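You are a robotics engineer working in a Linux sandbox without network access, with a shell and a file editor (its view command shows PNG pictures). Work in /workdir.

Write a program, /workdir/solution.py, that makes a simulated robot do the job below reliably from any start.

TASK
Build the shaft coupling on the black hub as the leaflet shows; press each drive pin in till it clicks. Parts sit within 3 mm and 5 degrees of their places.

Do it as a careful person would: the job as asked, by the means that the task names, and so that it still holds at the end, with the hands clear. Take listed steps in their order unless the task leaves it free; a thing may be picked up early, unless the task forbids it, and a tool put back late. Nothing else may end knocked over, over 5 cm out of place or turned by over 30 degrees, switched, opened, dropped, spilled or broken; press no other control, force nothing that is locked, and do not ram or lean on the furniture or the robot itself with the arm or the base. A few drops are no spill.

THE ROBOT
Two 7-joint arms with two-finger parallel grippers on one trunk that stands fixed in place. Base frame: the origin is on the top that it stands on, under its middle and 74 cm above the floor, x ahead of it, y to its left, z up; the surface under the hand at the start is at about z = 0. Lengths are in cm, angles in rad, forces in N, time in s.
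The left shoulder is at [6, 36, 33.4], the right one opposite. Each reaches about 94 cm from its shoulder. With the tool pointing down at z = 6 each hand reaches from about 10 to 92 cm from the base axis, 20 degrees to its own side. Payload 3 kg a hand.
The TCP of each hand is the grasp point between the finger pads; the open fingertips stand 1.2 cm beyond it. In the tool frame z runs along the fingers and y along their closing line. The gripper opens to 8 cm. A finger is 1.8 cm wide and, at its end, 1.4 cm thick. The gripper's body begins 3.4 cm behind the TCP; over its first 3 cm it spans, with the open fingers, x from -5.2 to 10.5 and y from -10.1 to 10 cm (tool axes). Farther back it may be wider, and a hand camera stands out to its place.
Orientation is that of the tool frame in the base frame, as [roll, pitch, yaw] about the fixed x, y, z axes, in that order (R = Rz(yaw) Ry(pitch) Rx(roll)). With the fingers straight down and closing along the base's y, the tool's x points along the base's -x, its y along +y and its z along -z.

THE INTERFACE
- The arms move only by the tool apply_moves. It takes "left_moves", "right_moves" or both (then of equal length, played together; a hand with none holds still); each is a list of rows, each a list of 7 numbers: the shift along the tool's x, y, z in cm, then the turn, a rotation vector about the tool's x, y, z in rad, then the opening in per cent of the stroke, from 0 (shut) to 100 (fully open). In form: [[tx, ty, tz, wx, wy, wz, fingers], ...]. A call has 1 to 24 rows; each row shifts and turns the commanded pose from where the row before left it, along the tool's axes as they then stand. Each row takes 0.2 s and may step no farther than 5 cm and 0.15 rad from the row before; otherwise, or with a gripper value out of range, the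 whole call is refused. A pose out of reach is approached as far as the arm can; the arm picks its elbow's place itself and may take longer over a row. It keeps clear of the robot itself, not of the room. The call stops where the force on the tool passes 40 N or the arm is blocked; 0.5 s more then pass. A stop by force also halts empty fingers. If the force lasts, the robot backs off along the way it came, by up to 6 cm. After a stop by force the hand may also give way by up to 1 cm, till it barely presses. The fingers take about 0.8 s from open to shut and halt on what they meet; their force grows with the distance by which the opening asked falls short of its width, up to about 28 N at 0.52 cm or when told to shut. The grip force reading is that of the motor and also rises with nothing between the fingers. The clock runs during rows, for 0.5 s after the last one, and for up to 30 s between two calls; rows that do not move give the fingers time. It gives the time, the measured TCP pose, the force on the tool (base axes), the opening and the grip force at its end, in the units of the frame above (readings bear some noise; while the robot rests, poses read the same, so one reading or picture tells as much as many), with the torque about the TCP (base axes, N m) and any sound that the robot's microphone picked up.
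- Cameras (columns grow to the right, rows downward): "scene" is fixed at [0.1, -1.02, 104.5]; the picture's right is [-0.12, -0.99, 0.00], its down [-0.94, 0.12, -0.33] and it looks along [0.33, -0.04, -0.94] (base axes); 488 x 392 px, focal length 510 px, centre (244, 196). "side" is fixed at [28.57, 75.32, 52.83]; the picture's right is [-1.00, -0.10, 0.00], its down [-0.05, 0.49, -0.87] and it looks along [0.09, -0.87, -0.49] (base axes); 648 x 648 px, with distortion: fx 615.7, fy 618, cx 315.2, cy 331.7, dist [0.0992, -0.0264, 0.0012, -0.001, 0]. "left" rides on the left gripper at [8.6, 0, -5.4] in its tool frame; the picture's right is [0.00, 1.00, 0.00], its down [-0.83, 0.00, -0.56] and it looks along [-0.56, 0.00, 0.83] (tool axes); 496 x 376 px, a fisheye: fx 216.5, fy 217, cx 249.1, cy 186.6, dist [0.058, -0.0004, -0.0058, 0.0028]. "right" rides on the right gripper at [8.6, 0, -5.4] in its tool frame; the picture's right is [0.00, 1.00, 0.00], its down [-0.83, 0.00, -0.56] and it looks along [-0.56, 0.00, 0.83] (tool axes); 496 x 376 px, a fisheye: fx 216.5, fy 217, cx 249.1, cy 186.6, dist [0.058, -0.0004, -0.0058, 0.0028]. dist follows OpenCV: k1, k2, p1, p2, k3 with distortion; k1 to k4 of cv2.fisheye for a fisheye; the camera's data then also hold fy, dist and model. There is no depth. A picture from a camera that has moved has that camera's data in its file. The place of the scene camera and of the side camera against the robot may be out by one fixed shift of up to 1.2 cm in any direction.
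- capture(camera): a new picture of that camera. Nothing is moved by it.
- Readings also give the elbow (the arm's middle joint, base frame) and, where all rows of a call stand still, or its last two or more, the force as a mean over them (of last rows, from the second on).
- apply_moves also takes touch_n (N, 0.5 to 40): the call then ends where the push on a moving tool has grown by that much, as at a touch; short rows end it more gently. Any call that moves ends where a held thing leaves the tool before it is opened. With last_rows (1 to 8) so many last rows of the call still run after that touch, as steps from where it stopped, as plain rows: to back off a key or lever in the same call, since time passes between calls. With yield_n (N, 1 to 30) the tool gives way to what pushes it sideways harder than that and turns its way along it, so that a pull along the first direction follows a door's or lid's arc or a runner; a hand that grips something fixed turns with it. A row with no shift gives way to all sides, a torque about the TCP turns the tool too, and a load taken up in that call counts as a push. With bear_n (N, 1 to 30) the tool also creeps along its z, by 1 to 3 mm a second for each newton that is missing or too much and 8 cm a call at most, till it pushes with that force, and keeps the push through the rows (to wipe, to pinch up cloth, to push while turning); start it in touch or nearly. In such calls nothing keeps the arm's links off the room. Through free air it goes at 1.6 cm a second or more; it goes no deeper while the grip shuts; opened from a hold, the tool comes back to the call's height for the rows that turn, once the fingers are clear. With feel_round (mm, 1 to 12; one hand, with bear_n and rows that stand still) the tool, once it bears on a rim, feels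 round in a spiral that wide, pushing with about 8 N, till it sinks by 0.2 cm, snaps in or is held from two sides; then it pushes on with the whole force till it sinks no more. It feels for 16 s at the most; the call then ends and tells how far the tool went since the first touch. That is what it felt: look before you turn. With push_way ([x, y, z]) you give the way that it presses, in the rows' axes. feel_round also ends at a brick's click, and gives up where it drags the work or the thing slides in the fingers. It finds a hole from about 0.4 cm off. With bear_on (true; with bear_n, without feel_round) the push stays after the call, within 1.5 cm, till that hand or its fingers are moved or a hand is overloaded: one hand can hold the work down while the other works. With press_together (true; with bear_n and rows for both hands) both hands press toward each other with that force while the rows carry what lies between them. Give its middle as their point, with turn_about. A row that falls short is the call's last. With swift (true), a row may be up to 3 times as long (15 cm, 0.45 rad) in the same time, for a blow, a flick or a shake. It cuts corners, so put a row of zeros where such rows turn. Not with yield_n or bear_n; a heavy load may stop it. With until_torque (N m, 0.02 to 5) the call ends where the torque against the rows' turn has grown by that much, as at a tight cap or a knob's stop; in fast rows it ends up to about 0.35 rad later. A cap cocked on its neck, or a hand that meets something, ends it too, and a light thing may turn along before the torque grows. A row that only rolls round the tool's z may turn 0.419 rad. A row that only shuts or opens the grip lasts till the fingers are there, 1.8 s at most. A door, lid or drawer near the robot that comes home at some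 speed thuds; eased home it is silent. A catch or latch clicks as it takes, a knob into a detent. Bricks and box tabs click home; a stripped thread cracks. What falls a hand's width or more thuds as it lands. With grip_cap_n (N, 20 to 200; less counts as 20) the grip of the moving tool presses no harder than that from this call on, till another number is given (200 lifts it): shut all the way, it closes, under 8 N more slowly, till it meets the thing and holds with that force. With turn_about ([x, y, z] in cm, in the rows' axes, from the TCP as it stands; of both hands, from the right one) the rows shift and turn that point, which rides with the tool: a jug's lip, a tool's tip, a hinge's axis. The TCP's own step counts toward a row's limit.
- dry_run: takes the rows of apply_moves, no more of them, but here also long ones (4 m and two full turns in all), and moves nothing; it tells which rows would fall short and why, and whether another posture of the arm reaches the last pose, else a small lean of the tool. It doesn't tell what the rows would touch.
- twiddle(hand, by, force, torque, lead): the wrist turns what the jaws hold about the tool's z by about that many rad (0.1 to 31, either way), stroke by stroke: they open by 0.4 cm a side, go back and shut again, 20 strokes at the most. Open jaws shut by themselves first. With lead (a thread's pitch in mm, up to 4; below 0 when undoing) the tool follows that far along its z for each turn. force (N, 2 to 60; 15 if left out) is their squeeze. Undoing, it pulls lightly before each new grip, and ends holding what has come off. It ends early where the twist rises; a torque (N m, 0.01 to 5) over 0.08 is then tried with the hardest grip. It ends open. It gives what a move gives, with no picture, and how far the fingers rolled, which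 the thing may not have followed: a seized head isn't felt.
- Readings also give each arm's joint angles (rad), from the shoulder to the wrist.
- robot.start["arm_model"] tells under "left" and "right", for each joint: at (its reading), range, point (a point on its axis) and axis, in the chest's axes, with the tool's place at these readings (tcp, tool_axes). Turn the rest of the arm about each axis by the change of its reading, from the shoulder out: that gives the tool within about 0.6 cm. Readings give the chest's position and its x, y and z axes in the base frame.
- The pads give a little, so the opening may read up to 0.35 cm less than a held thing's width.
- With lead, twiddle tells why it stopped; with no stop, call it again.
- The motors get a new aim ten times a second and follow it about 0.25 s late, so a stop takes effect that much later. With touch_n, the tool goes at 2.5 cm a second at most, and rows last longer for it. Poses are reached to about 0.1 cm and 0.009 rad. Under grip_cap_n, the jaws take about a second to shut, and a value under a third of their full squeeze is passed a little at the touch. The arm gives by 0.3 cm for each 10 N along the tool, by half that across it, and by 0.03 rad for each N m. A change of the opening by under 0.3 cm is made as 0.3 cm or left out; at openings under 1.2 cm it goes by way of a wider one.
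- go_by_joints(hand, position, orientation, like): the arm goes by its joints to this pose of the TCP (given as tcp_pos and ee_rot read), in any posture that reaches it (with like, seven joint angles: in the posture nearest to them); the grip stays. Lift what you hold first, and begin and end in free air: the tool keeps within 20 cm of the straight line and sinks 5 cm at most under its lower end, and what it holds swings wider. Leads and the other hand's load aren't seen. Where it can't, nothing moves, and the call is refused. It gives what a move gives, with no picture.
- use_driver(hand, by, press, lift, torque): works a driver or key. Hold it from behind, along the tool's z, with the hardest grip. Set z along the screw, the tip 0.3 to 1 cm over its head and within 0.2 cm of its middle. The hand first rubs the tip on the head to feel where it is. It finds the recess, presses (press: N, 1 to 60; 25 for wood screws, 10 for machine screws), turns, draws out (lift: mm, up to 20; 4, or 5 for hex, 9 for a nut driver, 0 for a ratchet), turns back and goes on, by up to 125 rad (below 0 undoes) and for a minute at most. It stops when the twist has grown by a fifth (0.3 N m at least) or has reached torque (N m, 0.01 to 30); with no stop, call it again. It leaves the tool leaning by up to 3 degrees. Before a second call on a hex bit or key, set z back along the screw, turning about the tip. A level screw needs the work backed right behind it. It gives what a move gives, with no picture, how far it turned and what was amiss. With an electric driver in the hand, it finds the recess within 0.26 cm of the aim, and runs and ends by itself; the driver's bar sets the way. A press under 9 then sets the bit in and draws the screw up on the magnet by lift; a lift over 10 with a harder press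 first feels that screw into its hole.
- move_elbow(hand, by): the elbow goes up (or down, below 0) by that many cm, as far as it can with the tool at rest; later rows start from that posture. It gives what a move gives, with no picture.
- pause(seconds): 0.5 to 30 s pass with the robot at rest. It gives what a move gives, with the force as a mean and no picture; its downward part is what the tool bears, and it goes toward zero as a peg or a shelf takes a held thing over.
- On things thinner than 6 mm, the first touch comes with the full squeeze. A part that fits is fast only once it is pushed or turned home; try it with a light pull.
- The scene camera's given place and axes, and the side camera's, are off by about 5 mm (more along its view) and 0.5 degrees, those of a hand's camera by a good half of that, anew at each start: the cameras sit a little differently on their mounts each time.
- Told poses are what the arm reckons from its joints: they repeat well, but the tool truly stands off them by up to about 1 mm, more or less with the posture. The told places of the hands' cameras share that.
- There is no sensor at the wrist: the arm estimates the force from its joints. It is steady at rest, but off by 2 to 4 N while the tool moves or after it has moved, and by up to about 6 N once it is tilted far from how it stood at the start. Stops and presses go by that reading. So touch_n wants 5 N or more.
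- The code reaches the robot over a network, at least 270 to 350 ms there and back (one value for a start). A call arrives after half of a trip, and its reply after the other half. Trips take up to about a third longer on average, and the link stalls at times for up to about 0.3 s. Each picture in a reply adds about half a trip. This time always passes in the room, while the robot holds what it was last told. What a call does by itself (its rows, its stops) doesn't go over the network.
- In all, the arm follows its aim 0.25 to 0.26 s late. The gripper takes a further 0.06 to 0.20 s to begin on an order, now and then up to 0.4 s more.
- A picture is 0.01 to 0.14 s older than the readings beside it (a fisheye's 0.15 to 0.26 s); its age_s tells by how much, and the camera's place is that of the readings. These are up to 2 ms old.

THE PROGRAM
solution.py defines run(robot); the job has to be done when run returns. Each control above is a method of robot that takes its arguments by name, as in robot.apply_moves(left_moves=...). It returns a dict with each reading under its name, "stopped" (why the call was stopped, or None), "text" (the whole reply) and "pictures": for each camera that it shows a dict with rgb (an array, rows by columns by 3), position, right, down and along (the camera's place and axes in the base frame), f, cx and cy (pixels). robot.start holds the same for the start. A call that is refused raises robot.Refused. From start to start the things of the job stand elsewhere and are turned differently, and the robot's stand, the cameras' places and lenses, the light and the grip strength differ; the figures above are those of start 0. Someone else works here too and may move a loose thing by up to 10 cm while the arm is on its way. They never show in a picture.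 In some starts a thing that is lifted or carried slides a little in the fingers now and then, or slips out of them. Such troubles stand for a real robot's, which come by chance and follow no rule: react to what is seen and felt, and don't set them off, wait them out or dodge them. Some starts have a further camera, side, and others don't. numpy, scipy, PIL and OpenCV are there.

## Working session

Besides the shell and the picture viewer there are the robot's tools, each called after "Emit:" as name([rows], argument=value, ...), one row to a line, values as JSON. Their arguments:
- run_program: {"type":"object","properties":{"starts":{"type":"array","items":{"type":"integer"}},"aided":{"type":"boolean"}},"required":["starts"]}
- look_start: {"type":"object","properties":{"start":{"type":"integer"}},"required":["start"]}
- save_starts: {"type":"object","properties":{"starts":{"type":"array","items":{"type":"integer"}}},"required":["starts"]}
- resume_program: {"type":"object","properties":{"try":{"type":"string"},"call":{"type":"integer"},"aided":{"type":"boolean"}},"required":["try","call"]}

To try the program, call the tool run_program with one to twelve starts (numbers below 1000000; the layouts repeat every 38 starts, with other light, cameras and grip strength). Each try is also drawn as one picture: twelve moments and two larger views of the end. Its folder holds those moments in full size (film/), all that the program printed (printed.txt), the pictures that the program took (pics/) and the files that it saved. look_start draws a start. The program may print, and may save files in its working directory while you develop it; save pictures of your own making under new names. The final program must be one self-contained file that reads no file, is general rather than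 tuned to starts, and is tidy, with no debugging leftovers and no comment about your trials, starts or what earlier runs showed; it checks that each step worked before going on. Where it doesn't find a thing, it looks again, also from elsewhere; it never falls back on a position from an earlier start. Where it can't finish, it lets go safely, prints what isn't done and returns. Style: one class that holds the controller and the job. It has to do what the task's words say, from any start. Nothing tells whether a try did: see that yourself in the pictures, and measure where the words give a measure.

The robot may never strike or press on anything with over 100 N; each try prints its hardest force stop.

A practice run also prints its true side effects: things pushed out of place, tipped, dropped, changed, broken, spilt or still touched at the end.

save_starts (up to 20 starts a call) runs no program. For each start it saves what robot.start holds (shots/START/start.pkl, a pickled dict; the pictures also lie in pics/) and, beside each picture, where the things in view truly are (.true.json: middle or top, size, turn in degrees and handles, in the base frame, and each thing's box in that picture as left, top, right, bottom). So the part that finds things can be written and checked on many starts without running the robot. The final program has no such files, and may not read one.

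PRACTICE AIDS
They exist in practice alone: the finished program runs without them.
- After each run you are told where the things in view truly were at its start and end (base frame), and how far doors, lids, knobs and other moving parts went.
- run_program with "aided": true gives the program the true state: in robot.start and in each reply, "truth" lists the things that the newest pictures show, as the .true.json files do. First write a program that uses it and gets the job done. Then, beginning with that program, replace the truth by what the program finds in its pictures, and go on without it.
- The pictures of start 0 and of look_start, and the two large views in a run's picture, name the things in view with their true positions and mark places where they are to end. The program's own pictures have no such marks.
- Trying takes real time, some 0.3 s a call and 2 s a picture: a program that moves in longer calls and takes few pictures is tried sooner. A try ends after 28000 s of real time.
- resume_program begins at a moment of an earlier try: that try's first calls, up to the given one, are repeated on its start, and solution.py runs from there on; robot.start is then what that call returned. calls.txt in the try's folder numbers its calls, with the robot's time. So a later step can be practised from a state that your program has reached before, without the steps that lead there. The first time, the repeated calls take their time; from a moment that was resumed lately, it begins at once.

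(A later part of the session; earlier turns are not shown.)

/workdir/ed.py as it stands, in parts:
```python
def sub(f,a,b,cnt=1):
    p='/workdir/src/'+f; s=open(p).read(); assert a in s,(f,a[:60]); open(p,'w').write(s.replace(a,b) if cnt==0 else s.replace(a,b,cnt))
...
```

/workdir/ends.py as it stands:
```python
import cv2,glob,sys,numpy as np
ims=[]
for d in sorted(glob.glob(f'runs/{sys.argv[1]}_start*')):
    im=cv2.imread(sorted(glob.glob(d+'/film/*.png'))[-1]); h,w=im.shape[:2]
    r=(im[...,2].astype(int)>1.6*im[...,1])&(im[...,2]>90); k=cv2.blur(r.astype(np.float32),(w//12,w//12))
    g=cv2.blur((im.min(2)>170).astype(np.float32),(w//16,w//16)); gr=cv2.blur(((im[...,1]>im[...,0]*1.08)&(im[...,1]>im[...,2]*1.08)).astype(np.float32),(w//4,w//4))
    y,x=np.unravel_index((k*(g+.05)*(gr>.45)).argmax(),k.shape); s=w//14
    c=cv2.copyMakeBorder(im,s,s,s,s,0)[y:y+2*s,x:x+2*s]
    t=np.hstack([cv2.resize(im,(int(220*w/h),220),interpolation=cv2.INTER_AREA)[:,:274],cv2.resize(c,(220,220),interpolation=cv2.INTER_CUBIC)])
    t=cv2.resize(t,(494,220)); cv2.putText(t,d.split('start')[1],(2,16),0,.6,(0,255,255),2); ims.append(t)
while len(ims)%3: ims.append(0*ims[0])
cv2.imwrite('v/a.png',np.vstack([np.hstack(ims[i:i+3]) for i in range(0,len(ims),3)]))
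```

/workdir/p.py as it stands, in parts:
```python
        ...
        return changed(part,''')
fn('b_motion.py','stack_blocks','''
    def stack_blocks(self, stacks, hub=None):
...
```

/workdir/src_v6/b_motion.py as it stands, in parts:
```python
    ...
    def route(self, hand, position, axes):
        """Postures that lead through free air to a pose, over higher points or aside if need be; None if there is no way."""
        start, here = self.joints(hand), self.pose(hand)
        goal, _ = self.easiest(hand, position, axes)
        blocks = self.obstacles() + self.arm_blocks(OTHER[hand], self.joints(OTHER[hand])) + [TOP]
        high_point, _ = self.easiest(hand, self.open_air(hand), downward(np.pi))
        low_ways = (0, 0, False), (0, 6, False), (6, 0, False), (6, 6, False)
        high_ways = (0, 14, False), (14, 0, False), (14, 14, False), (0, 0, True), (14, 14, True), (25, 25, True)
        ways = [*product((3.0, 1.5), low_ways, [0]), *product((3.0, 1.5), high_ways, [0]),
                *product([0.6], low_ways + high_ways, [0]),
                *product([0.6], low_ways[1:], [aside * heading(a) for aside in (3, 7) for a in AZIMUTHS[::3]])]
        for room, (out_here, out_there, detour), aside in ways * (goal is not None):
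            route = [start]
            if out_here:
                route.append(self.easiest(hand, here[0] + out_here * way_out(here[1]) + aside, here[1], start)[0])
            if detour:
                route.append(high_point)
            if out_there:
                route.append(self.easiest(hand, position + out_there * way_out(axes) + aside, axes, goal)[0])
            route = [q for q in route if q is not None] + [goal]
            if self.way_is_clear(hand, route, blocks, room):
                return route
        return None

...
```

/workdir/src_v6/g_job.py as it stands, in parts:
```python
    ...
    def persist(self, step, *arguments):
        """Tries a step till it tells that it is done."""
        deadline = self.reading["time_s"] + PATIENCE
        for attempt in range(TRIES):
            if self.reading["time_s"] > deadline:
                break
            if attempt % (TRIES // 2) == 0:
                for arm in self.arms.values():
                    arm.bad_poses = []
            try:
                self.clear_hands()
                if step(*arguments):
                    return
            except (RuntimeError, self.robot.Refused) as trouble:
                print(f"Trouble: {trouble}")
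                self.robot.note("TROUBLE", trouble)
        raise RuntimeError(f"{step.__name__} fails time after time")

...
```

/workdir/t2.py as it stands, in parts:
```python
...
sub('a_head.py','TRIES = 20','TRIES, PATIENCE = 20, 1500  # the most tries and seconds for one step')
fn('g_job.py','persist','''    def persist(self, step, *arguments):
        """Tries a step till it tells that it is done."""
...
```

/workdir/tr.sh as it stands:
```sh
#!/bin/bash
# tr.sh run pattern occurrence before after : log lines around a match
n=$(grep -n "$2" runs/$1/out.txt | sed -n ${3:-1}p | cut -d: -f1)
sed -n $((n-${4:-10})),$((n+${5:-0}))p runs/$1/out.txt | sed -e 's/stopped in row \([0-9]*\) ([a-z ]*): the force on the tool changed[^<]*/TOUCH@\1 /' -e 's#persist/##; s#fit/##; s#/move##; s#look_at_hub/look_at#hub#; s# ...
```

```bash
cd /workdir && python3 ends.py 027 && grep -H "SHOWS" runs/027*/out.txt | awk '$2=="pin" && $4!="True"' ; grep -H "PRESS pin" runs/027*/out.txt; ./tr.sh 027_start124 "does not go home" 1 22 0 200; echo; ./tr.sh 027_start153 "does not go home" 1 22 0 200
```

```text
runs/027_start124/out.txt:SHOWS pin 1 False 0.41 []
runs/027_start124/out.txt:SHOWS pin 1 False -2.06 []
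runs/027_start153/out.txt:SHOWS pin 1 False 0.3 []
runs/027_start153/out.txt:SHOWS pin 1 False -2.01 []
runs/027_start124/out.txt:PRESS pin False 0.41
runs/027_start124/out.txt:PRESS pin False -2.06
runs/027_start128/out.txt:PRESS pin True 0.03
runs/027_start131/out.txt:PRESS pin True -0.06
runs/027_start132/out.txt:PRESS pin True 0.03
runs/027_start153/out.txt:PRESS pin False 0.3
runs/027_start153/out.txt:PRESS pin False -2.01
runs/027_start153/out.txt:PRESS pin True -0.02
runs/027_start153/out.txt:PRESS pin True -0.02
103 235.8 fetch/seat/hub/go r [37.55,3.1,13.03] F [-1.2,0.7,-1.1] w 1.29 34.4 [0.9 0.2 0.  2.4 0.  0.5 0.3] 
     m hub 1 [32.92  0.32] -0.49 rise 0.05 fit 0.81 
105 237.6 fetch/seat/go r [36.92,2.73,12.71] F [-1.8,0.9,-1.4] w 1.29 34.1 [0.9 0.2 0.  2.4 0.  0.5 0.3] 
106 240.3 fetch/seat/thread/lower r [36.89,2.81,8.54] F [-1.8,0.9,-1.0] w 1.29 33.8 
107 242.8 fetch/seat/thread/lower r [36.9,2.82,8.06] F [-2.6,0.3,0.2] w 1.29 34.3 TOUCH@8 
SHORT pin False [0.03 0.04 1.41]
108 245.9 fetch/seat/thread r [36.89,2.77,7.04] F [-2.0,-0.1,-0.2] w 1.32 34.3 : [-0.04,-0.05,-0.92] SANK 
109 248.8 fetch/seat/thread r [37.0,2.87,6.79] F [-5.9,-5.6,23.5] w 1.32 33.9 
110 250.8 fetch/seat/release/f r [36.97,2.84,6.8] F [-1.9,0.2,-0.1] w 2.01 0.1 
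111 252.1 fetch/seat/check_seat/press/withdraw r [36.87,2.79,10.56] F [-0.7,0.3,-2.0] w 2.01 0.0 
112 253.4 fetch/seat/check_seat/press/f r [36.88,2.81,10.54] F [-0.7,0.4,-1.9] w 0.0 25.4 
113 255.2 fetch/seat/check_seat/press/lower r [36.85,2.79,8.83] F [-1.9,-0.2,-0.4] w 0.0 25.8 
114 258.8 fetch/seat/check_seat/press/lower r [36.99,2.98,8.46] F [-2.8,0.1,3.8] w 0.0 0.0 stopped in row 14 (right hand): the force on the tool passed its limit at 41 N (the readings are from after t
PRESS pin False 0.41
115 259.9 fetch/seat/check_seat/press/withdraw r [36.99,2.96,10.48] F [-1.6,0.2,-1.4] w 0.0 0.0 
SHOWS pin 1 False 0.41 []
116 261.1 fetch/seat/check_seat/f r [36.99,2.96,10.46] F [-1.7,0.1,-1.5] w 2.61 0.0 
117 263.4 fetch/seat/check_seat/lower r [36.81,2.77,7.46] F [-1.8,-0.2,0.0] w 2.61 0.0 
118 264.9 fetch/seat/check_seat/lower r [36.8,2.78,6.94] F [-1.4,0.4,-0.4] w 2.61 0.1 
119 266.5 fetch/seat/check_seat/close_on/f r [36.79,2.79,6.95] F [-1.7,0.8,-0.3] w 1.29 33.8 
120 268.0 fetch/seat/check_seat/withdraw r [36.82,2.79,12.73] F [-1.4,1.1,-2.2] w 1.32 34.2 
TROUBLE the pin does not go home

136 310.1 fetch/seat/hub/go r [24.1,13.98,13.03] F [0.6,0.6,0.5] w 1.29 27.1 [ 1.3  0.3 -0.   2.3  0.   0.6  0.3] 
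     m hub 1 [20.89  9.76] -0.117 rise -0.08 fit 0.86 
138 311.9 fetch/seat/go r [23.67,13.48,12.65] F [2.0,-0.9,-0.4] w 1.29 27.0 [ 1.3  0.3 -0.   2.3  0.   0.6  0.3] 
139 314.5 fetch/seat/thread/lower r [23.67,13.53,8.63] F [0.6,-1.1,-3.3] w 1.29 26.9 
140 317.3 fetch/seat/thread/lower r [23.66,13.5,7.95] F [0.9,-1.7,-1.3] w 1.29 26.9 TOUCH@10 
SHORT pin False [-0.01 -0.    1.3 ]
141 320.4 fetch/seat/thread r [23.72,13.52,6.99] F [0.8,-2.2,-0.7] w 1.29 27.2 : [0.06,0.0,-0.95] SANK 
142 323.3 fetch/seat/thread r [23.83,13.63,6.65] F [0.5,-5.6,17.5] w 1.29 26.8 
143 325.8 fetch/seat/release/f r [23.82,13.6,6.65] F [1.2,-1.3,-0.8] w 2.01 0.1 
144 327.0 fetch/seat/check_seat/press/withdraw r [23.75,13.43,10.63] F [2.6,-2.1,-1.6] w 2.01 0.0 
145 328.3 fetch/seat/check_seat/press/f r [23.76,13.46,10.62] F [2.6,-2.1,-1.4] w 0.0 20.7 
146 330.0 fetch/seat/check_seat/press/lower r [23.77,13.47,8.88] F [2.6,-1.3,-0.9] w 0.0 21.1 
147 333.9 fetch/seat/check_seat/press/lower r [23.79,13.67,8.35] F [1.0,-1.8,-0.2] w 0.0 0.1 stopped in row 15 (right hand): the force on the tool passed its limit at 42 N (the readings are from after
PRESS pin False 0.3
148 335.0 fetch/seat/check_seat/press/withdraw r [23.81,13.65,10.53] F [-0.9,-1.5,1.6] w 0.0 0.0 
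SHOWS pin 1 False 0.3 []
149 336.4 fetch/seat/check_seat/f r [23.82,13.67,10.52] F [-1.0,-1.5,1.8] w 2.58 0.0 
150 338.7 fetch/seat/check_seat/lower r [23.69,13.39,7.36] F [2.0,-0.6,-0.4] w 2.58 0.2 
151 340.1 fetch/seat/check_seat/lower r [23.71,13.45,6.86] F [2.8,-0.2,-0.4] w 2.58 0.2 
152 342.0 fetch/seat/check_seat/close_on/f r [23.71,13.44,6.86] F [2.8,-0.2,-0.2] w 1.29 26.5 
153 343.5 fetch/seat/check_seat/withdraw r [23.69,13.43,12.69] F [1.4,-0.8,-2.2] w 1.29 26.8 
TROUBLE the pin does not go home
```

View /workdir/v/a.png

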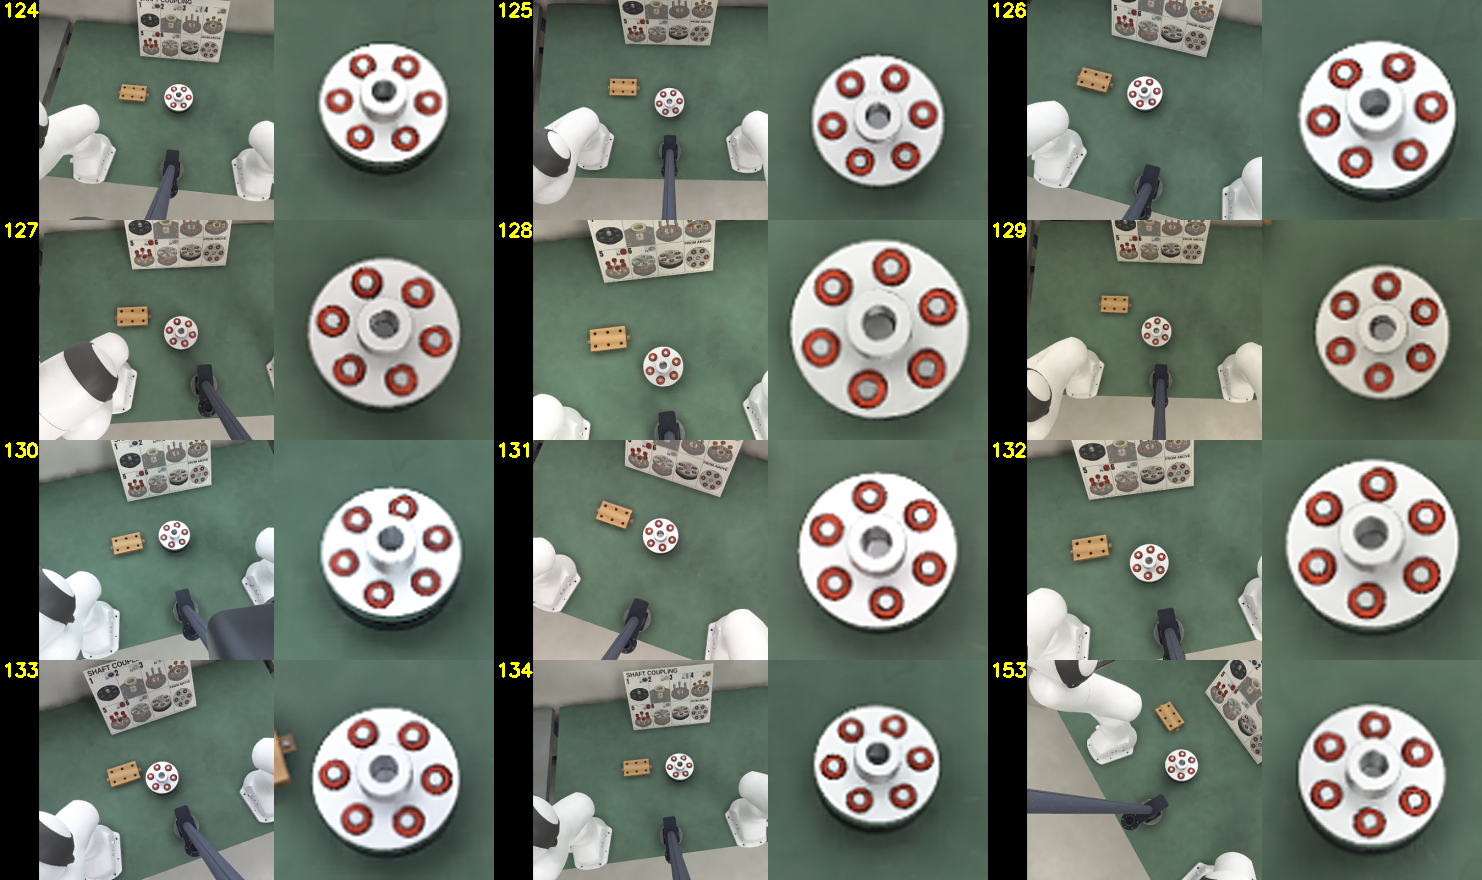

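```bash
cd /workdir && python3 - <<'E'
from ed import sub
sub('g_job.py','except (RuntimeError, self.robot.Refused) as trouble:','except (RuntimeError, ValueError, self.robot.Refused) as trouble:',0)
sub('b_motion.py','"""Postures that lead through free air to a pose, over higher points or aside if need be; None if there is no way."""','"""Postures that lead through free air to a pose, with a rise or a sidestep if need be; None if there is no way."""')
E
./final.sh && cp -r src src_v7 && cp solution.py solution_f2.py && diff solution_f1.py solution_f2.py; grep -c "robot.note\|truth\|pickle" solution.py; tail -22 solution.py
```

```text
581c581
<         """Postures that lead through free air to a pose, over higher points if need be; None if there is no way."""
---
>         """Postures that lead through free air to a pose, with a rise or a sidestep if need be; None if there is no way."""
588,589c588,591
<         ways = [*product((3.0, 1.5), low_ways), *product((3.0, 1.5), high_ways), *product([0.6], low_ways + high_ways)]
<         for room, (out_here, out_there, detour) in ways * (goal is not None):
---
>         ways = [*product((3.0, 1.5), low_ways, [0]), *product((3.0, 1.5), high_ways, [0]),
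>                 *product([0.6], low_ways + high_ways, [0]),
>                 *product([0.6], low_ways[1:], [aside * heading(a) for aside in (3, 7) for a in AZIMUTHS[::3]])]
>         for room, (out_here, out_there, detour), aside in ways * (goal is not None):
592c594
<                 route.append(self.easiest(hand, here[0] + out_here * way_out(here[1]), here[1], start)[0])
---
>                 route.append(self.easiest(hand, here[0] + out_here * way_out(here[1]) + aside, here[1], start)[0])
596c598
<                 route.append(self.easiest(hand, position + out_there * way_out(axes), axes, goal)[0])
---
>                 route.append(self.easiest(hand, position + out_there * way_out(axes) + aside, axes, goal)[0])
1532c1534
<             except (RuntimeError, self.robot.Refused) as trouble:
---
>             except (RuntimeError, ValueError, self.robot.Refused) as trouble:
1541c1543
<             except (RuntimeError, self.robot.Refused) as trouble:
---
>             except (RuntimeError, ValueError, self.robot.Refused) as trouble:
0
        """Sets a part that is still held down on whatever lies below."""
        load = self.arms[hand].load
        if load:
            self.move(hand, at(self.pose(hand)[0]), step=0.3, touch_n=7.0, may_fall_short=True)
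            self.release(hand, load.grasp.width + 1.0)
            self.withdraw(hand, self.pose(hand)[0][2] + 8)

    def build(self):
        try:
            for step in (self.survey, self.place_hub, self.make_room):
                self.persist(step)
            for kind, index in STEPS:
                self.persist(self.fit, kind, index)
        except RuntimeError as trouble:
            print(f"Giving up: {trouble}")
        self.stand_down()
        missing = [kind for kind, index in STEPS if kind not in self.stacks[index]]
        print("Not fitted: " + ", ".join(missing) if missing else "The coupling is built.")


def run(robot):
    CouplingBuilder(robot).build()
```

Emit:
run_program(starts=[135,136,137,138,139,140,141,142,143,144,145,146])

```text
start 135: the program ran to its end; ended at 2283 s after 1127 calls; force stops 0; side effects: none; picture: runs/028_start135/film.png
truly, at the start (base frame, cm): driving hub middle [32.0, 2.0, 2.7], turned -90.0 degrees; brass collar middle [22.4, 18.8, 0.4], turned 125.0 degrees; rubber buffer middle [18.2, -7.9, 1.0], turned 141.0 degrees; brass collar middle [18.9, 8.0, 0.4], turned -177.0 degrees; rubber buffer middle [10.6, -22.3, 1.0], turned -91.0 degrees; brass collar middle [50.2, 18.1, 0.4], turned 144.0 degrees; rubber buffer middle [10.3, -8.1, 1.0], turned 93.0 degrees; brass collar middle [49.0, 33.7, 0.4], turned 148.0 degrees; rubber buffer middle [43.7, -27.1, 1.0], turned -66.0 degrees; brass collar middle [43.1, 16.8, 0.4], turned 67.0 degrees; rubber buffer middle [25.9, -15.1, 1.0], turned 9.0 degrees; brass collar middle [49.6, 2.5, 0.4], turned 26.0 degrees; rubber buffer middle [24.9, -31.8, 1.0], turned 104.0 degrees; nylon spacer middle [43.8, 2.3, 0.5], turned -95.0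 degrees; driven hub middle [37.2, -14.1, 2.3], turned -81.0 degrees; drive pin middle [49.9, 12.3, 0.7], turned -79.0 degrees
truly, at the end (base frame, cm): driving hub middle [31.9, 2.1, 2.7], turned -89.0 degrees; brass collar middle [22.4, 18.8, 0.4], turned 125.0 degrees; rubber buffer middle [18.2, -7.9, 1.0], turned 141.0 degrees; brass collar middle [18.9, 8.0, 0.4], turned -177.0 degrees; rubber buffer middle [10.6, -22.3, 1.0], turned -91.0 degrees; brass collar middle [50.2, 18.1, 0.4], turned 144.0 degrees; rubber buffer middle [10.3, -8.1, 1.0], turned 93.0 degrees; brass collar middle [49.0, 33.7, 0.4], turned 148.0 degrees; rubber buffer middle [43.7, -27.1, 1.0], turned -66.0 degrees; brass collar middle [43.1, 16.8, 0.4], turned 67.0 degrees; rubber buffer middle [25.9, -15.1, 1.0], turned 9.0 degrees; brass collar middle [49.6, 2.5, 0.4], turned 26.0 degrees; rubber buffer middle [24.9, -31.8, 1.0], turned 104.0 degrees; nylon spacer middle [31.9, 2.0, 4.3], turned -139.0 degrees; driven hub middle [36.0, -18.1, 2.3], turned 90.0 degrees; drive pin middle [55.9, 7.4, 0.7], turned -172.0 degrees
Trouble: the right hand has not got hold of the pin
Trouble: the pin slipped out of the right hand
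Trouble: no pin is to be seen
Trouble: no pin is to be seen
Trouble: no pin is to be seen
Trouble: no pin is to be seen
Trouble: no pin is to be seen
Trouble: no pin is to be seen
Trouble: no pin is to be seen
Giving up: fit fails time after time
Not fitted: pin, collar, collar, collar, collar, collar, collar, buffer, buffer, buffer, buffer, buffer, buffer, cover

start 136: the program ran to its end; ended at 1305 s after 624 calls; force stops 0; side effects: none; picture: runs/028_start136/film.png
truly, at the start (base frame, cm): driving hub middle [21.7, 6.7, 2.7], turned 173.0 degrees; brass collar middle [53.6, 41.7, 0.4], turned 117.0 degrees; rubber buffer middle [53.5, 14.8, 1.0], turned -118.0 degrees; brass collar middle [46.9, 12.4, 0.4], turned -25.0 degrees; rubber buffer middle [40.2, 15.7, 1.0], turned -43.0 degrees; brass collar middle [19.0, 23.7, 0.4], turned 34.0 degrees; rubber buffer middle [20.7, -15.4, 1.0], turned 124.0 degrees; brass collar middle [24.4, 36.2, 0.4], turned 112.0 degrees; rubber buffer middle [33.3, -18.6, 1.0], turned -93.0 degrees; brass collar middle [17.9, 30.2, 0.4], turned 122.0 degrees; rubber buffer middle [16.0, -25.0, 1.0], turned 98.0 degrees; brass collar middle [39.7, 22.1, 0.4], turned 41.0 degrees; rubber buffer middle [14.6, -9.3, 1.0], turned -24.0 degrees; nylon spacer middle [33.0, 19.8, 0.5], turned 27.0 degrees; driven hub middle [42.1, -0.5, 2.3], turned -109.0 degrees; drive pin middle [25.0, 45.7, 0.7], turned -26.0 degrees
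truly, at the end (base frame, cm): driving hub middle [21.7, 6.6, 2.7], turned 173.0 degrees; brass collar middle [18.9, 2.8, 4.2], turned 19.0 degrees; rubber buffer middle [17.0, 7.2, 5.6], turned 87.0 degrees; brass collar middle [24.5, 10.4, 4.2], turned 28.0 degrees; rubber buffer middle [24.5, 10.3, 5.6], turned -172.0 degrees; brass collar middle [19.9, 10.9, 4.2], turned -19.0 degrees; rubber buffer middle [18.9, 2.8, 5.6], turned 11.0 degrees; brass collar middle [23.5, 2.3, 4.2], turned 104.0 degrees; rubber buffer middle [19.8, 10.9, 5.6], turned 98.0 degrees; brass collar middle [17.1, 7.2, 4.2], turned 56.0 degrees; rubber buffer middle [23.5, 2.3, 5.6], turned 139.0 degrees; brass collar middle [26.4, 6.0, 4.2], turned -131.0 degrees; rubber buffer middle [26.4, 6.0, 5.6], turned -147.0 degrees; nylon spacer middle [21.7, 6.6, 4.3], turned -129.0 degrees; driven hub middle [21.8, 6.6, 7.0], turned 113.0 degrees; drive pin middle [23.5, 2.3, 4.6], turned -49.0 degrees
The coupling is built.

start 137: the program ran to its end; ended at 1506 s after 759 calls; force stops 1, the hardest at 43 N; side effects: none; picture: runs/028_start137/film.png
truly, at the start (base frame, cm): driving hub middle [29.3, 11.3, 2.7], turned 92.0 degrees; brass collar middle [35.2, 43.6, 0.4], turned 141.0 degrees; rubber buffer middle [44.5, 16.1, 1.0], turned 96.0 degrees; brass collar middle [8.3, 9.5, 0.4], turned 157.0 degrees; rubber buffer middle [11.4, -3.8, 1.0], turned -33.0 degrees; brass collar middle [10.2, 2.0, 0.4], turned 8.0 degrees; rubber buffer middle [15.8, -16.0, 1.0], turned -26.0 degrees; brass collar middle [41.3, -1.2, 0.4], turned -5.0 degrees; rubber buffer middle [30.1, -28.6, 1.0], turned 117.0 degrees; brass collar middle [17.0, 26.1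, 0.4], turned -162.0 degrees; rubber buffer middle [48.1, -2.7, 1.0], turned 167.0 degrees; brass collar middle [21.2, 35.1, 0.4], turned -30.0 degrees; rubber buffer middle [16.6, 10.0, 1.0], turned 62.0 degrees; nylon spacer middle [43.8, 7.5, 0.5], turned 143.0 degrees; driven hub middle [32.3, -13.5, 2.3], turned 8.0 degrees; drive pin middle [20.5, 39.7, 0.7], turned 162.0 degrees
truly, at the end (base frame, cm): driving hub middle [29.4, 11.1, 2.7], turned 88.0 degrees; brass collar middle [29.3, 6.4, 4.2], turned 65.0 degrees; rubber buffer middle [33.5, 13.3, 5.6], turned -174.0 degrees; brass collar middle [33.5, 13.3, 4.2], turned -84.0 degrees; rubber buffer middle [25.4, 13.5, 5.6], turned 15.0 degrees; brass collar middle [25.4, 13.6, 4.2], turned -84.0 degrees; rubber buffer middle [25.2, 8.8, 5.6], turned 95.0 degrees; brass collar middle [33.3, 8.6, 4.2], turned 174.0 degrees; rubber buffer middle [29.2, 6.4, 5.6], turned 88.0 degrees; brass collar middle [29.5, 15.8, 4.2], turned -135.0 degrees; rubber buffer middle [29.5, 15.8, 5.6], turned -77.0 degrees; brass collar middle [25.3, 8.8, 4.2], turned 43.0 degrees; rubber buffer middle [33.3, 8.6, 5.6], turned 32.0 degrees; nylon spacer middle [29.4, 11.1, 4.3], turned -99.0 degrees; driven hub middle [29.4, 11.0, 7.0], turned 88.0 degrees; drive pin middle [29.3, 6.4, 4.6], turned 159.0 degrees
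Trouble: the pin does not go home
Trouble: the right arm does not get to [12.  6. 10.]
The coupling is built.

start 138: the program ran to its end; ended at 1618 s after 759 calls; force stops 1, the hardest at 45 N; side effects: none; picture: runs/028_start138/film.png
truly, at the start (base frame, cm): driving hub middle [32.1, 11.4, 2.7], turned -90.0 degrees; brass collar middle [41.0, 22.3, 0.4], turned 4.0 degrees; rubber buffer middle [18.7, -0.1, 1.0], turned 4.0 degrees; brass collar middle [43.7, 32.7, 0.4], turned -168.0 degrees; rubber buffer middle [51.9, -11.6, 1.0], turned -171.0 degrees; brass collar middle [15.1, 16.6, 0.4], turned -32.0 degrees; rubber buffer middle [13.5, -18.6, 1.0], turned -88.0 degrees; brass collar middle [49.9, 38.9, 0.4], turned 55.0 degrees; rubber buffer middle [28.4, -10.6, 1.0], turned -180.0 degrees; brass collar middle [28.9, 52.1, 0.4], turned 49.0 degrees; rubber buffer middle [39.6, -7.2, 1.0], turned 65.0 degrees; brass collar middle [63.3, 40.5, 0.4], turned 69.0 degrees; rubber buffer middle [26.9, 0.6, 1.0], turned -53.0 degrees; nylon spacer middle [46.4, 22.4, 0.5], turned -82.0 degrees; driven hub middle [48.1, 6.7, 2.3], turned -86.0 degrees; drive pin middle [26.4, 41.6, 0.7], turned 16.0 degrees
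truly, at the end (base frame, cm): driving hub middle [32.1, 11.4, 2.7], turned -89.0 degrees; brass collar middle [36.1, 13.9, 4.2], turned -71.0 degrees; rubber buffer middle [32.0, 16.1, 5.6], turned -80.0 degrees; brass collar middle [32.0, 16.1, 4.2], turned -92.0 degrees; rubber buffer middle [32.2, 6.8, 5.6], turned 32.0 degrees; brass collar middle [28.1, 9.0, 4.2], turned 165.0 degrees; rubber buffer middle [36.2, 9.2, 5.6], turned 92.0 degrees; brass collar middle [28.0, 13.7, 4.2], turned -140.0 degrees; rubber buffer middle [28.1, 8.9, 5.6], turned 76.0 degrees; brass collar middle [32.2, 6.7, 4.2], turned -143.0 degrees; rubber buffer middle [28.0, 13.7, 5.6], turned -173.0 degrees; brass collar middle [36.2, 9.2, 4.2], turned 99.0 degrees; rubber buffer middle [36.1, 13.9, 5.6], turned -48.0 degrees; nylon spacer middle [32.1, 11.4, 4.3], turned 158.0 degrees; driven hub middle [32.0, 11.4, 7.0], turned -28.0 degrees; drive pin middle [28.1, 9.0, 4.6], turned -155.0 degrees
Trouble: the pin slipped out of the right hand
Trouble: the right hand has not got hold of the collar
Trouble: the collar slipped out of the left hand
Trouble: the left arm falls short of its goal
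Trouble: the buffer slipped out of the right hand
The coupling is built.

start 139: the program ran to its end; ended at 1295 s after 627 calls; force stops 0; side effects: none; picture: runs/028_start139/film.png
truly, at the start (base frame, cm): driving hub middle [24.6, -10.6, 2.7], turned -61.0 degrees; brass collar middle [30.6, 3.3, 0.4], turned 173.0 degrees; rubber buffer middle [33.6, -24.1, 1.0], turned 151.0 degrees; brass collar middle [59.9, 20.6, 0.4], turned -163.0 degrees; rubber buffer middle [18.5, -26.1, 1.0], turned 42.0 degrees; brass collar middle [25.9, 18.1, 0.4], turned 66.0 degrees; rubber buffer middle [41.5, -27.6, 1.0], turned -144.0 degrees; brass collar middle [41.6, 4.9, 0.4], turned 138.0 degrees; rubber buffer middle [37.6, -2.2, 1.0], turned -11.0 degrees; brass collar middle [19.9, 6.2, 0.4], turned 68.0 degrees; rubber buffer middle [49.6, -27.4, 1.0], turned 34.0 degrees; brass collar middle [22.5, 25.3, 0.4], turned 94.0 degrees; rubber buffer middle [29.4, -30.6, 1.0], turned 100.0 degrees; nylon spacer middle [50.2, -3.3, 0.5], turned 159.0 degrees; driven hub middle [30.3, -40.9, 2.3], turned 1.0 degrees; drive pin middle [52.0, -10.2, 0.7], turned 60.0 degrees
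truly, at the end (base frame, cm): driving hub middle [24.6, -10.6, 2.7], turned -60.0 degrees; brass collar middle [29.3, -10.6, 4.2], turned -66.0 degrees; rubber buffer middle [26.9, -6.5, 5.6], turned 166.0 degrees; brass collar middle [19.9, -10.7, 4.2], turned -44.0 degrees; rubber buffer middle [26.9, -14.7, 5.6], turned -179.0 degrees; brass collar middle [22.2, -14.7, 4.2], turned 108.0 degrees; rubber buffer middle [19.9, -10.6, 5.6], turned -74.0 degrees; brass collar middle [22.2, -6.6, 4.2], turned 93.0 degrees; rubber buffer middle [29.3, -10.6, 5.6], turned 126.0 degrees; brass collar middle [27.0, -6.6, 4.2], turned 68.0 degrees; rubber buffer middle [22.2, -14.7, 5.6], turned -75.0 degrees; brass collar middle [27.0, -14.7, 4.2], turned 77.0 degrees; rubber buffer middle [22.2, -6.5, 5.6], turned -14.0 degrees; nylon spacer middle [24.6, -10.6, 4.3], turned 144.0 degrees; driven hub middle [24.6, -10.7, 7.0], turned 0.0 degrees; drive pin middle [26.9, -14.7, 4.6], turned -85.0 degrees
The coupling is built.

start 140: the program ran to its end; ended at 1236 s after 589 calls; force stops 0; side effects: none; picture: runs/028_start140/film.png
truly, at the start (base frame, cm): driving hub middle [35.5, -10.3, 2.7], turned 2.0 degrees; brass collar middle [20.1, 12.8, 0.4], turned 136.0 degrees; rubber buffer middle [21.1, -20.2, 1.0], turned -143.0 degrees; brass collar middle [15.2, 14.2, 0.4], turned 35.0 degrees; rubber buffer middle [39.0, 0.1, 1.0], turned 45.0 degrees; brass collar middle [47.8, 5.8, 0.4], turned -180.0 degrees; rubber buffer middle [19.2, -8.4, 1.0], turned 26.0 degrees; brass collar middle [48.9, -2.8, 0.4], turned -174.0 degrees; rubber buffer middle [40.8, 7.2, 1.0], turned -70.0 degrees; brass collar middle [45.9, 9.8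, 0.4], turned 90.0 degrees; rubber buffer middle [19.9, 0.3, 1.0], turned -17.0 degrees; brass collar middle [46.8, -19.1, 0.4], turned -165.0 degrees; rubber buffer middle [18.3, -26.2, 1.0], turned -109.0 degrees; nylon spacer middle [38.1, -22.6, 0.5], turned 121.0 degrees; driven hub middle [44.4, -36.4, 2.3], turned -171.0 degrees; drive pin middle [36.0, 30.9, 0.7], turned 25.0 degrees
truly, at the end (base frame, cm): driving hub middle [35.5, -10.2, 2.7], turned 2.0 degrees; brass collar middle [33.3, -14.3, 4.2], turned -12.0 degrees; rubber buffer middle [33.1, -6.2, 5.6], turned -128.0 degrees; brass collar middle [38.1, -14.2, 4.2], turned 97.0 degrees; rubber buffer middle [40.3, -10.1, 5.6], turned -172.0 degrees; brass collar middle [33.1, -6.2, 4.2], turned 152.0 degrees; rubber buffer middle [37.8, -6.1, 5.6], turned 107.0 degrees; brass collar middle [37.8, -6.0, 4.2], turned -98.0 degrees; rubber buffer middle [30.9, -10.3, 5.6], turned 137.0 degrees; brass collar middle [30.9, -10.3, 4.2], turned -119.0 degrees; rubber buffer middle [33.3, -14.3, 5.6], turned -42.0 degrees; brass collar middle [40.3, -10.0, 4.2], turned 62.0 degrees; rubber buffer middle [38.0, -14.2, 5.6], turned 101.0 degrees; nylon spacer middle [35.5, -10.2, 4.3], turned -163.0 degrees; driven hub middle [35.6, -10.2, 7.0], turned 2.0 degrees; drive pin middle [33.1, -6.2, 4.6], turned 137.0 degrees
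The coupling is built.

start 141: the program ran to its end; ended at 1595 s after 757 calls; force stops 0; side effects: none; picture: runs/028_start141/film.png
truly, at the start (base frame, cm): driving hub middle [26.2, 6.6, 2.7], turned -93.0 degrees; brass collar middle [49.3, 31.6, 0.4], turned -109.0 degrees; rubber buffer middle [26.4, -7.2, 1.0], turned -20.0 degrees; brass collar middle [43.3, 32.8, 0.4], turned -104.0 degrees; rubber buffer middle [11.0, -13.3, 1.0], turned -142.0 degrees; brass collar middle [21.9, 19.8, 0.4], turned 0.0 degrees; rubber buffer middle [21.9, -17.2, 1.0], turned -55.0 degrees; brass collar middle [46.7, -0.4, 0.4], turned 162.0 degrees; rubber buffer middle [32.3, -8.7, 1.0], turned 29.0 degrees; brass collar middle [40.1, 22.4, 0.4], turned -117.0 degrees; rubber buffer middle [48.1, -9.2, 1.0], turned -165.0 degrees; brass collar middle [48.0, 26.1, 0.4], turned 40.0 degrees; rubber buffer middle [25.2, -28.5, 1.0], turned 102.0 degrees; nylon spacer middle [39.7, -3.6, 0.5], turned 55.0 degrees; driven hub middle [40.9, -19.7, 2.3], turned 95.0 degrees; drive pin middle [22.8, 23.6, 0.7], turned -173.0 degrees
truly, at the end (base frame, cm): driving hub middle [26.2, 6.7, 2.7], turned -94.0 degrees; brass collar middle [30.1, 4.1, 4.2], turned -67.0 degrees; rubber buffer middle [30.4, 8.8, 5.6], turned -108.0 degrees; brass collar middle [26.0, 2.0, 4.2], turned -18.0 degrees; rubber buffer middle [22.0, 4.6, 5.6], turned -17.0 degrees; brass collar middle [30.4, 8.8, 4.2], turned -138.0 degrees; rubber buffer middle [22.3, 9.3, 5.6], turned -118.0 degrees; brass collar middle [22.3, 9.3, 4.2], turned -72.0 degrees; rubber buffer middle [26.5, 11.4, 5.6], turned -21.0 degrees; brass collar middle [26.5, 11.4, 4.2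], turned 119.0 degrees; rubber buffer middle [25.9, 2.0, 5.6], turned 117.0 degrees; brass collar middle [22.0, 4.6, 4.2], turned -138.0 degrees; rubber buffer middle [30.1, 4.1, 5.6], turned -79.0 degrees; nylon spacer middle [26.2, 6.7, 4.3], turned 50.0 degrees; driven hub middle [26.2, 6.7, 7.0], turned -94.0 degrees; drive pin middle [22.3, 9.3, 4.6], turned 0.0 degrees
Trouble: the right hand has not got hold of the pin
Trouble: the pin slipped out of the right hand
Trouble: the right hand has not got hold of the pin
Trouble: the right hand has not got hold of the pin
Trouble: the right hand has not got hold of the pin
Trouble: the left arm does not get to [10. -8. 11.]
Trouble: the left arm does not get to [ 8. -9. 11.]
The coupling is built.

start 142: the program ran to its end; ended at 1572 s after 727 calls; force stops 1, the hardest at 42 N; side effects: none; picture: runs/028_start142/film.png
truly, at the start (base frame, cm): driving hub middle [18.7, 5.4, 2.7], turned -63.0 degrees; brass collar middle [6.4, 18.4, 0.4], turned -154.0 degrees; rubber buffer middle [17.7, -9.0, 1.0], turned -169.0 degrees; brass collar middle [40.2, 8.0, 0.4], turned 62.0 degrees; rubber buffer middle [10.5, -13.1, 1.0], turned 58.0 degrees; brass collar middle [44.5, 35.2, 0.4], turned 107.0 degrees; rubber buffer middle [17.4, -23.6, 1.0], turned 6.0 degrees; brass collar middle [44.9, 29.5, 0.4], turned 18.0 degrees; rubber buffer middle [18.7, -30.8, 1.0], turned -117.0 degrees; brass collar middle [16.7, 34.3, 0.4], turned 68.0 degrees; rubber buffer middle [17.3, -18.0, 1.0], turned -63.0 degrees; brass collar middle [40.5, 0.5, 0.4], turned -179.0 degrees; rubber buffer middle [12.1, -22.4, 1.0], turned 16.0 degrees; nylon spacer middle [33.1, 9.8, 0.5], turned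 112.0 degrees; driven hub middle [34.8, -22.7, 2.3], turned -97.0 degrees; drive pin middle [34.3, 29.3, 0.7], turned 73.0 degrees
truly, at the end (base frame, cm): driving hub middle [21.4, 4.8, 2.7], turned -64.0 degrees; brass collar middle [18.8, 0.9, 4.2], turned -9.0 degrees; rubber buffer middle [26.1, 4.5, 5.6], turned -109.0 degrees; brass collar middle [26.1, 4.5, 4.2], turned 59.0 degrees; rubber buffer middle [24.0, 8.7, 5.6], turned -170.0 degrees; brass collar middle [16.8, 5.1, 4.2], turned 43.0 degrees; rubber buffer middle [16.7, 5.1, 5.6], turned -17.0 degrees; brass collar middle [19.4, 9.0, 4.2], turned 44.0 degrees; rubber buffer middle [23.5, 0.6, 5.6], turned -13.0 degrees; brass collar middle [23.5, 0.5, 4.2], turned 82.0 degrees; rubber buffer middle [19.3, 9.0, 5.6], turned -45.0 degrees; brass collar middle [24.0, 8.7, 4.2], turned -120.0 degrees; rubber buffer middle [18.9, 0.9, 5.6], turned -64.0 degrees; nylon spacer middle [21.4, 4.7, 4.3], turned 153.0 degrees; driven hub middle [21.4, 4.8, 7.0], turned 56.0 degrees; drive pin middle [18.8, 0.9, 4.6], turned -112.0 degrees
Trouble: the left arm does not get to [ 8. -9. 11.]
Trouble: the left arm does not get to [ 9. -8. 11.]
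The coupling is built.

start 143: the program ran to its end; ended at 1314 s after 616 calls; force stops 0; side effects: none; picture: runs/028_start143/film.png
truly, at the start (base frame, cm): driving hub middle [31.8, 2.9, 2.7], turned -87.0 degrees; brass collar middle [52.5, 24.6, 0.4], turned -123.0 degrees; rubber buffer middle [28.4, -20.4, 1.0], turned -159.0 degrees; brass collar middle [21.2, -3.3, 0.4], turned 59.0 degrees; rubber buffer middle [29.7, -33.4, 1.0], turned -84.0 degrees; brass collar middle [42.2, 3.6, 0.4], turned -65.0 degrees; rubber buffer middle [15.4, -7.3, 1.0], turned 121.0 degrees; brass collar middle [23.4, 15.6, 0.4], turned -70.0 degrees; rubber buffer middle [25.6, -13.2, 1.0], turned 21.0 degrees; brass collar middle [51.4, -2.4, 0.4], turned 89.0 degrees; rubber buffer middle [14.8, -23.2, 1.0], turned -77.0 degrees; brass collar middle [42.1, -7.0, 0.4], turned 36.0 degrees; rubber buffer middle [13.7, -12.8, 1.0], turned 59.0 degrees; nylon spacer middle [50.3, 13.1, 0.5], turned 171.0 degrees; driven hub middle [45.9, -19.6, 2.3], turned -72.0 degrees; drive pin middle [37.6, 41.0, 0.7], turned 88.0 degrees
truly, at the end (base frame, cm): driving hub middle [31.5, 2.6, 2.7], turned -88.0 degrees; brass collar middle [31.7, -2.1, 4.2], turned -150.0 degrees; rubber buffer middle [31.3, 7.3, 5.6], turned -19.0 degrees; brass collar middle [35.4, 5.1, 4.2], turned 92.0 degrees; rubber buffer middle [27.5, 0.1, 5.6], turned 46.0 degrees; brass collar middle [35.6, 0.4, 4.2], turned 58.0 degrees; rubber buffer middle [35.4, 5.1, 5.6], turned -28.0 degrees; brass collar middle [27.4, 4.8, 4.2], turned -82.0 degrees; rubber buffer middle [35.6, 0.5, 5.6], turned 129.0 degrees; brass collar middle [27.5, 0.1, 4.2], turned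 -63.0 degrees; rubber buffer middle [31.7, -2.1, 5.6], turned -166.0 degrees; brass collar middle [31.3, 7.3, 4.2], turned 11.0 degrees; rubber buffer middle [27.4, 4.8, 5.6], turned -120.0 degrees; nylon spacer middle [31.5, 2.6, 4.3], turned -124.0 degrees; driven hub middle [31.5, 2.6, 7.0], turned -88.0 degrees; drive pin middle [31.3, 7.3, 4.6], turned 105.0 degrees
The coupling is built.

start 144: the program ran to its end; ended at 1558 s after 741 calls; force stops 0; side effects: none; picture: runs/028_start144/film.png
truly, at the start (base frame, cm): driving hub middle [34.7, 0.7, 2.7], turned -95.0 degrees; brass collar middle [52.8, 18.1, 0.4], turned -23.0 degrees; rubber buffer middle [14.3, -6.5, 1.0], turned -14.0 degrees; brass collar middle [19.3, 27.1, 0.4], turned -126.0 degrees; rubber buffer middle [28.8, -17.3, 1.0], turned -43.0 degrees; brass collar middle [19.5, 9.5, 0.4], turned 101.0 degrees; rubber buffer middle [21.1, -2.8, 1.0], turned 176.0 degrees; brass collar middle [26.4, 36.9, 0.4], turned -76.0 degrees; rubber buffer middle [49.7, 5.9, 1.0], turned 130.0 degrees; brass collar middle [50.7, -2.5, 0.4], turned -9.0 degrees; rubber buffer middle [51.1, -7.4, 1.0], turned -31.0 degrees; brass collar middle [27.3, 11.5, 0.4], turned 111.0 degrees; rubber buffer middle [19.3, -23.9, 1.0], turned 18.0 degrees; nylon spacer middle [45.9, 19.2, 0.5], turned 53.0 degrees; driven hub middle [42.2, -31.3, 2.3], turned -89.0 degrees; drive pin middle [44.7, 27.5, 0.7], turned 56.0 degrees
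truly, at the end (base frame, cm): driving hub middle [34.5, 0.3, 2.7], turned -96.0 degrees; brass collar middle [30.2, -1.7, 4.2], turned -174.0 degrees; rubber buffer middle [34.0, -4.4, 5.6], turned 159.0 degrees; brass collar middle [34.1, -4.4, 4.2], turned -161.0 degrees; rubber buffer middle [30.2, -1.6, 5.6], turned -170.0 degrees; brass collar middle [30.6, 3.0, 4.2], turned 36.0 degrees; rubber buffer middle [38.7, 2.2, 5.6], turned -141.0 degrees; brass collar middle [38.3, -2.4, 4.2], turned -23.0 degrees; rubber buffer middle [34.9, 5.0, 5.6], turned -80.0 degrees; brass collar middle [34.9, 5.0, 4.2], turned 102.0 degrees; rubber buffer middle [30.6, 3.0, 5.6], turned 120.0 degrees; brass collar middle [38.7, 2.2, 4.2], turned 165.0 degrees; rubber buffer middle [38.3, -2.4, 5.6], turned 55.0 degrees; nylon spacer middle [34.5, 0.3, 4.3], turned -78.0 degrees; driven hub middle [34.5, 0.2, 7.0], turned 24.0 degrees; drive pin middle [30.6, 3.0, 4.6], turned 111.0 degrees
Trouble: the pin slipped out of the right hand
Trouble: the pin slipped out of the right hand
Trouble: the buffer slipped out of the right hand
Trouble: the buffer does not go home
Trouble: the buffer slipped out of the left hand
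The coupling is built.

start 145: the program ran to its end; ended at 1401 s after 673 calls; force stops 0; side effects: none; picture: runs/028_start145/film.png
truly, at the start (base frame, cm): driving hub middle [28.4, -3.2, 2.7], turned -97.0 degrees; brass collar middle [23.3, 11.0, 0.4], turned 95.0 degrees; rubber buffer middle [39.7, -8.5, 1.0], turned 55.0 degrees; brass collar middle [48.2, -4.1, 0.4], turned -33.0 degrees; rubber buffer middle [45.7, -17.2, 1.0], turned -149.0 degrees; brass collar middle [51.8, 24.7, 0.4], turned -45.0 degrees; rubber buffer middle [40.4, -20.4, 1.0], turned 41.0 degrees; brass collar middle [44.5, 26.1, 0.4], turned 132.0 degrees; rubber buffer middle [28.9, -19.0, 1.0], turned 52.0 degrees; brass collar middle [16.1, 18.6, 0.4], turned -34.0 degrees; rubber buffer middle [13.8, -21.2, 1.0], turned -64.0 degrees; brass collar middle [10.0, -0.4, 0.4], turned 64.0 degrees; rubber buffer middle [36.0, -14.6, 1.0], turned -90.0 degrees; nylon spacer middle [14.7, -7.6, 0.5], turned 164.0 degrees; driven hub middle [42.9, -38.4, 2.3], turned 50.0 degrees; drive pin middle [26.6, 8.1, 0.7], turned 23.0 degrees
truly, at the end (base frame, cm): driving hub middle [28.4, -3.3, 2.7], turned -96.0 degrees; brass collar middle [32.8, -1.4, 4.2], turned -119.0 degrees; rubber buffer middle [32.7, -1.4, 5.6], turned -83.0 degrees; brass collar middle [29.0, 1.4, 4.2], turned 52.0 degrees; rubber buffer middle [28.0, -8.0, 5.6], turned 144.0 degrees; brass collar middle [24.1, -5.2, 4.2], turned -144.0 degrees; rubber buffer middle [24.1, -5.2, 5.6], turned 114.0 degrees; brass collar middle [24.6, -0.6, 4.2], turned -143.0 degrees; rubber buffer middle [24.7, -0.6, 5.6], turned -89.0 degrees; brass collar middle [32.3, -6.0,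 4.2], turned 82.0 degrees; rubber buffer middle [32.2, -6.1, 5.6], turned 84.0 degrees; brass collar middle [28.0, -8.0, 4.2], turned 38.0 degrees; rubber buffer middle [28.9, 1.4, 5.6], turned -96.0 degrees; nylon spacer middle [28.4, -3.3, 4.3], turned 114.0 degrees; driven hub middle [28.4, -3.3, 7.0], turned 24.0 degrees; drive pin middle [28.0, -7.9, 4.6], turned 50.0 degrees
Trouble: the collar does not go home
The coupling is built.

start 146: the program ran to its end; ended at 1262 s after 578 calls; force stops 0; side effects: none; picture: runs/028_start146/film.png
truly, at the start (base frame, cm): driving hub middle [32.8, 0.1, 2.7], turned -90.0 degrees; brass collar middle [21.5, 29.0, 0.4], turned -81.0 degrees; rubber buffer middle [21.2, 11.4, 1.0], turned -109.0 degrees; brass collar middle [29.4, 22.5, 0.4], turned 178.0 degrees; rubber buffer middle [25.0, -14.3, 1.0], turned -101.0 degrees; brass collar middle [25.0, 18.7, 0.4], turned -95.0 degrees; rubber buffer middle [30.3, -27.7, 1.0], turned -116.0 degrees; brass collar middle [63.7, 32.7, 0.4], turned 134.0 degrees; rubber buffer middle [22.1, -23.7, 1.0], turned -139.0 degrees; brass collar middle [52.5, 30.0, 0.4], turned 70.0 degrees; rubber buffer middle [35.9, 12.0, 1.0], turned 54.0 degrees; brass collar middle [48.3, -1.3, 0.4], turned -163.0 degrees; rubber buffer middle [17.8, 1.6, 1.0], turned 104.0 degrees; nylon spacer middle [50.4, -30.3, 0.5], turned -62.0 degrees; driven hub middle [48.3, -12.2, 2.3], turned -87.0 degrees; drive pin middle [52.0, 21.5, 0.7], turned 173.0 degrees
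truly, at the end (base frame, cm): driving hub middle [32.6, 0.0, 2.7], turned -91.0 degrees; brass collar middle [36.7, -2.4, 4.2], turned 74.0 degrees; rubber buffer middle [28.6, 2.4, 5.6], turned -31.0 degrees; brass collar middle [28.6, 2.4, 4.2], turned 147.0 degrees; rubber buffer middle [28.5, -2.3, 5.6], turned 123.0 degrees; brass collar middle [32.8, 4.7, 4.2], turned 170.0 degrees; rubber buffer middle [32.6, -4.7, 5.6], turned 63.0 degrees; brass collar middle [32.6, -4.7, 4.2], turned 135.0 degrees; rubber buffer middle [36.7, -2.4, 5.6], turned -84.0 degrees; brass collar middle [28.5, -2.3, 4.2], turned -97.0 degrees; rubber buffer middle [36.8, 2.2, 5.6], turned -167.0 degrees; brass collar middle [36.8, 2.3, 4.2], turned -90.0 degrees; rubber buffer middle [32.8, 4.7, 5.6], turned 13.0 degrees; nylon spacer middle [32.6, 0.0, 4.3], turned -3.0 degrees; driven hub middle [32.7, 0.0, 7.0], turned 29.0 degrees; drive pin middle [32.7, 4.7, 4.6], turned 82.0 degrees
The coupling is built.
```

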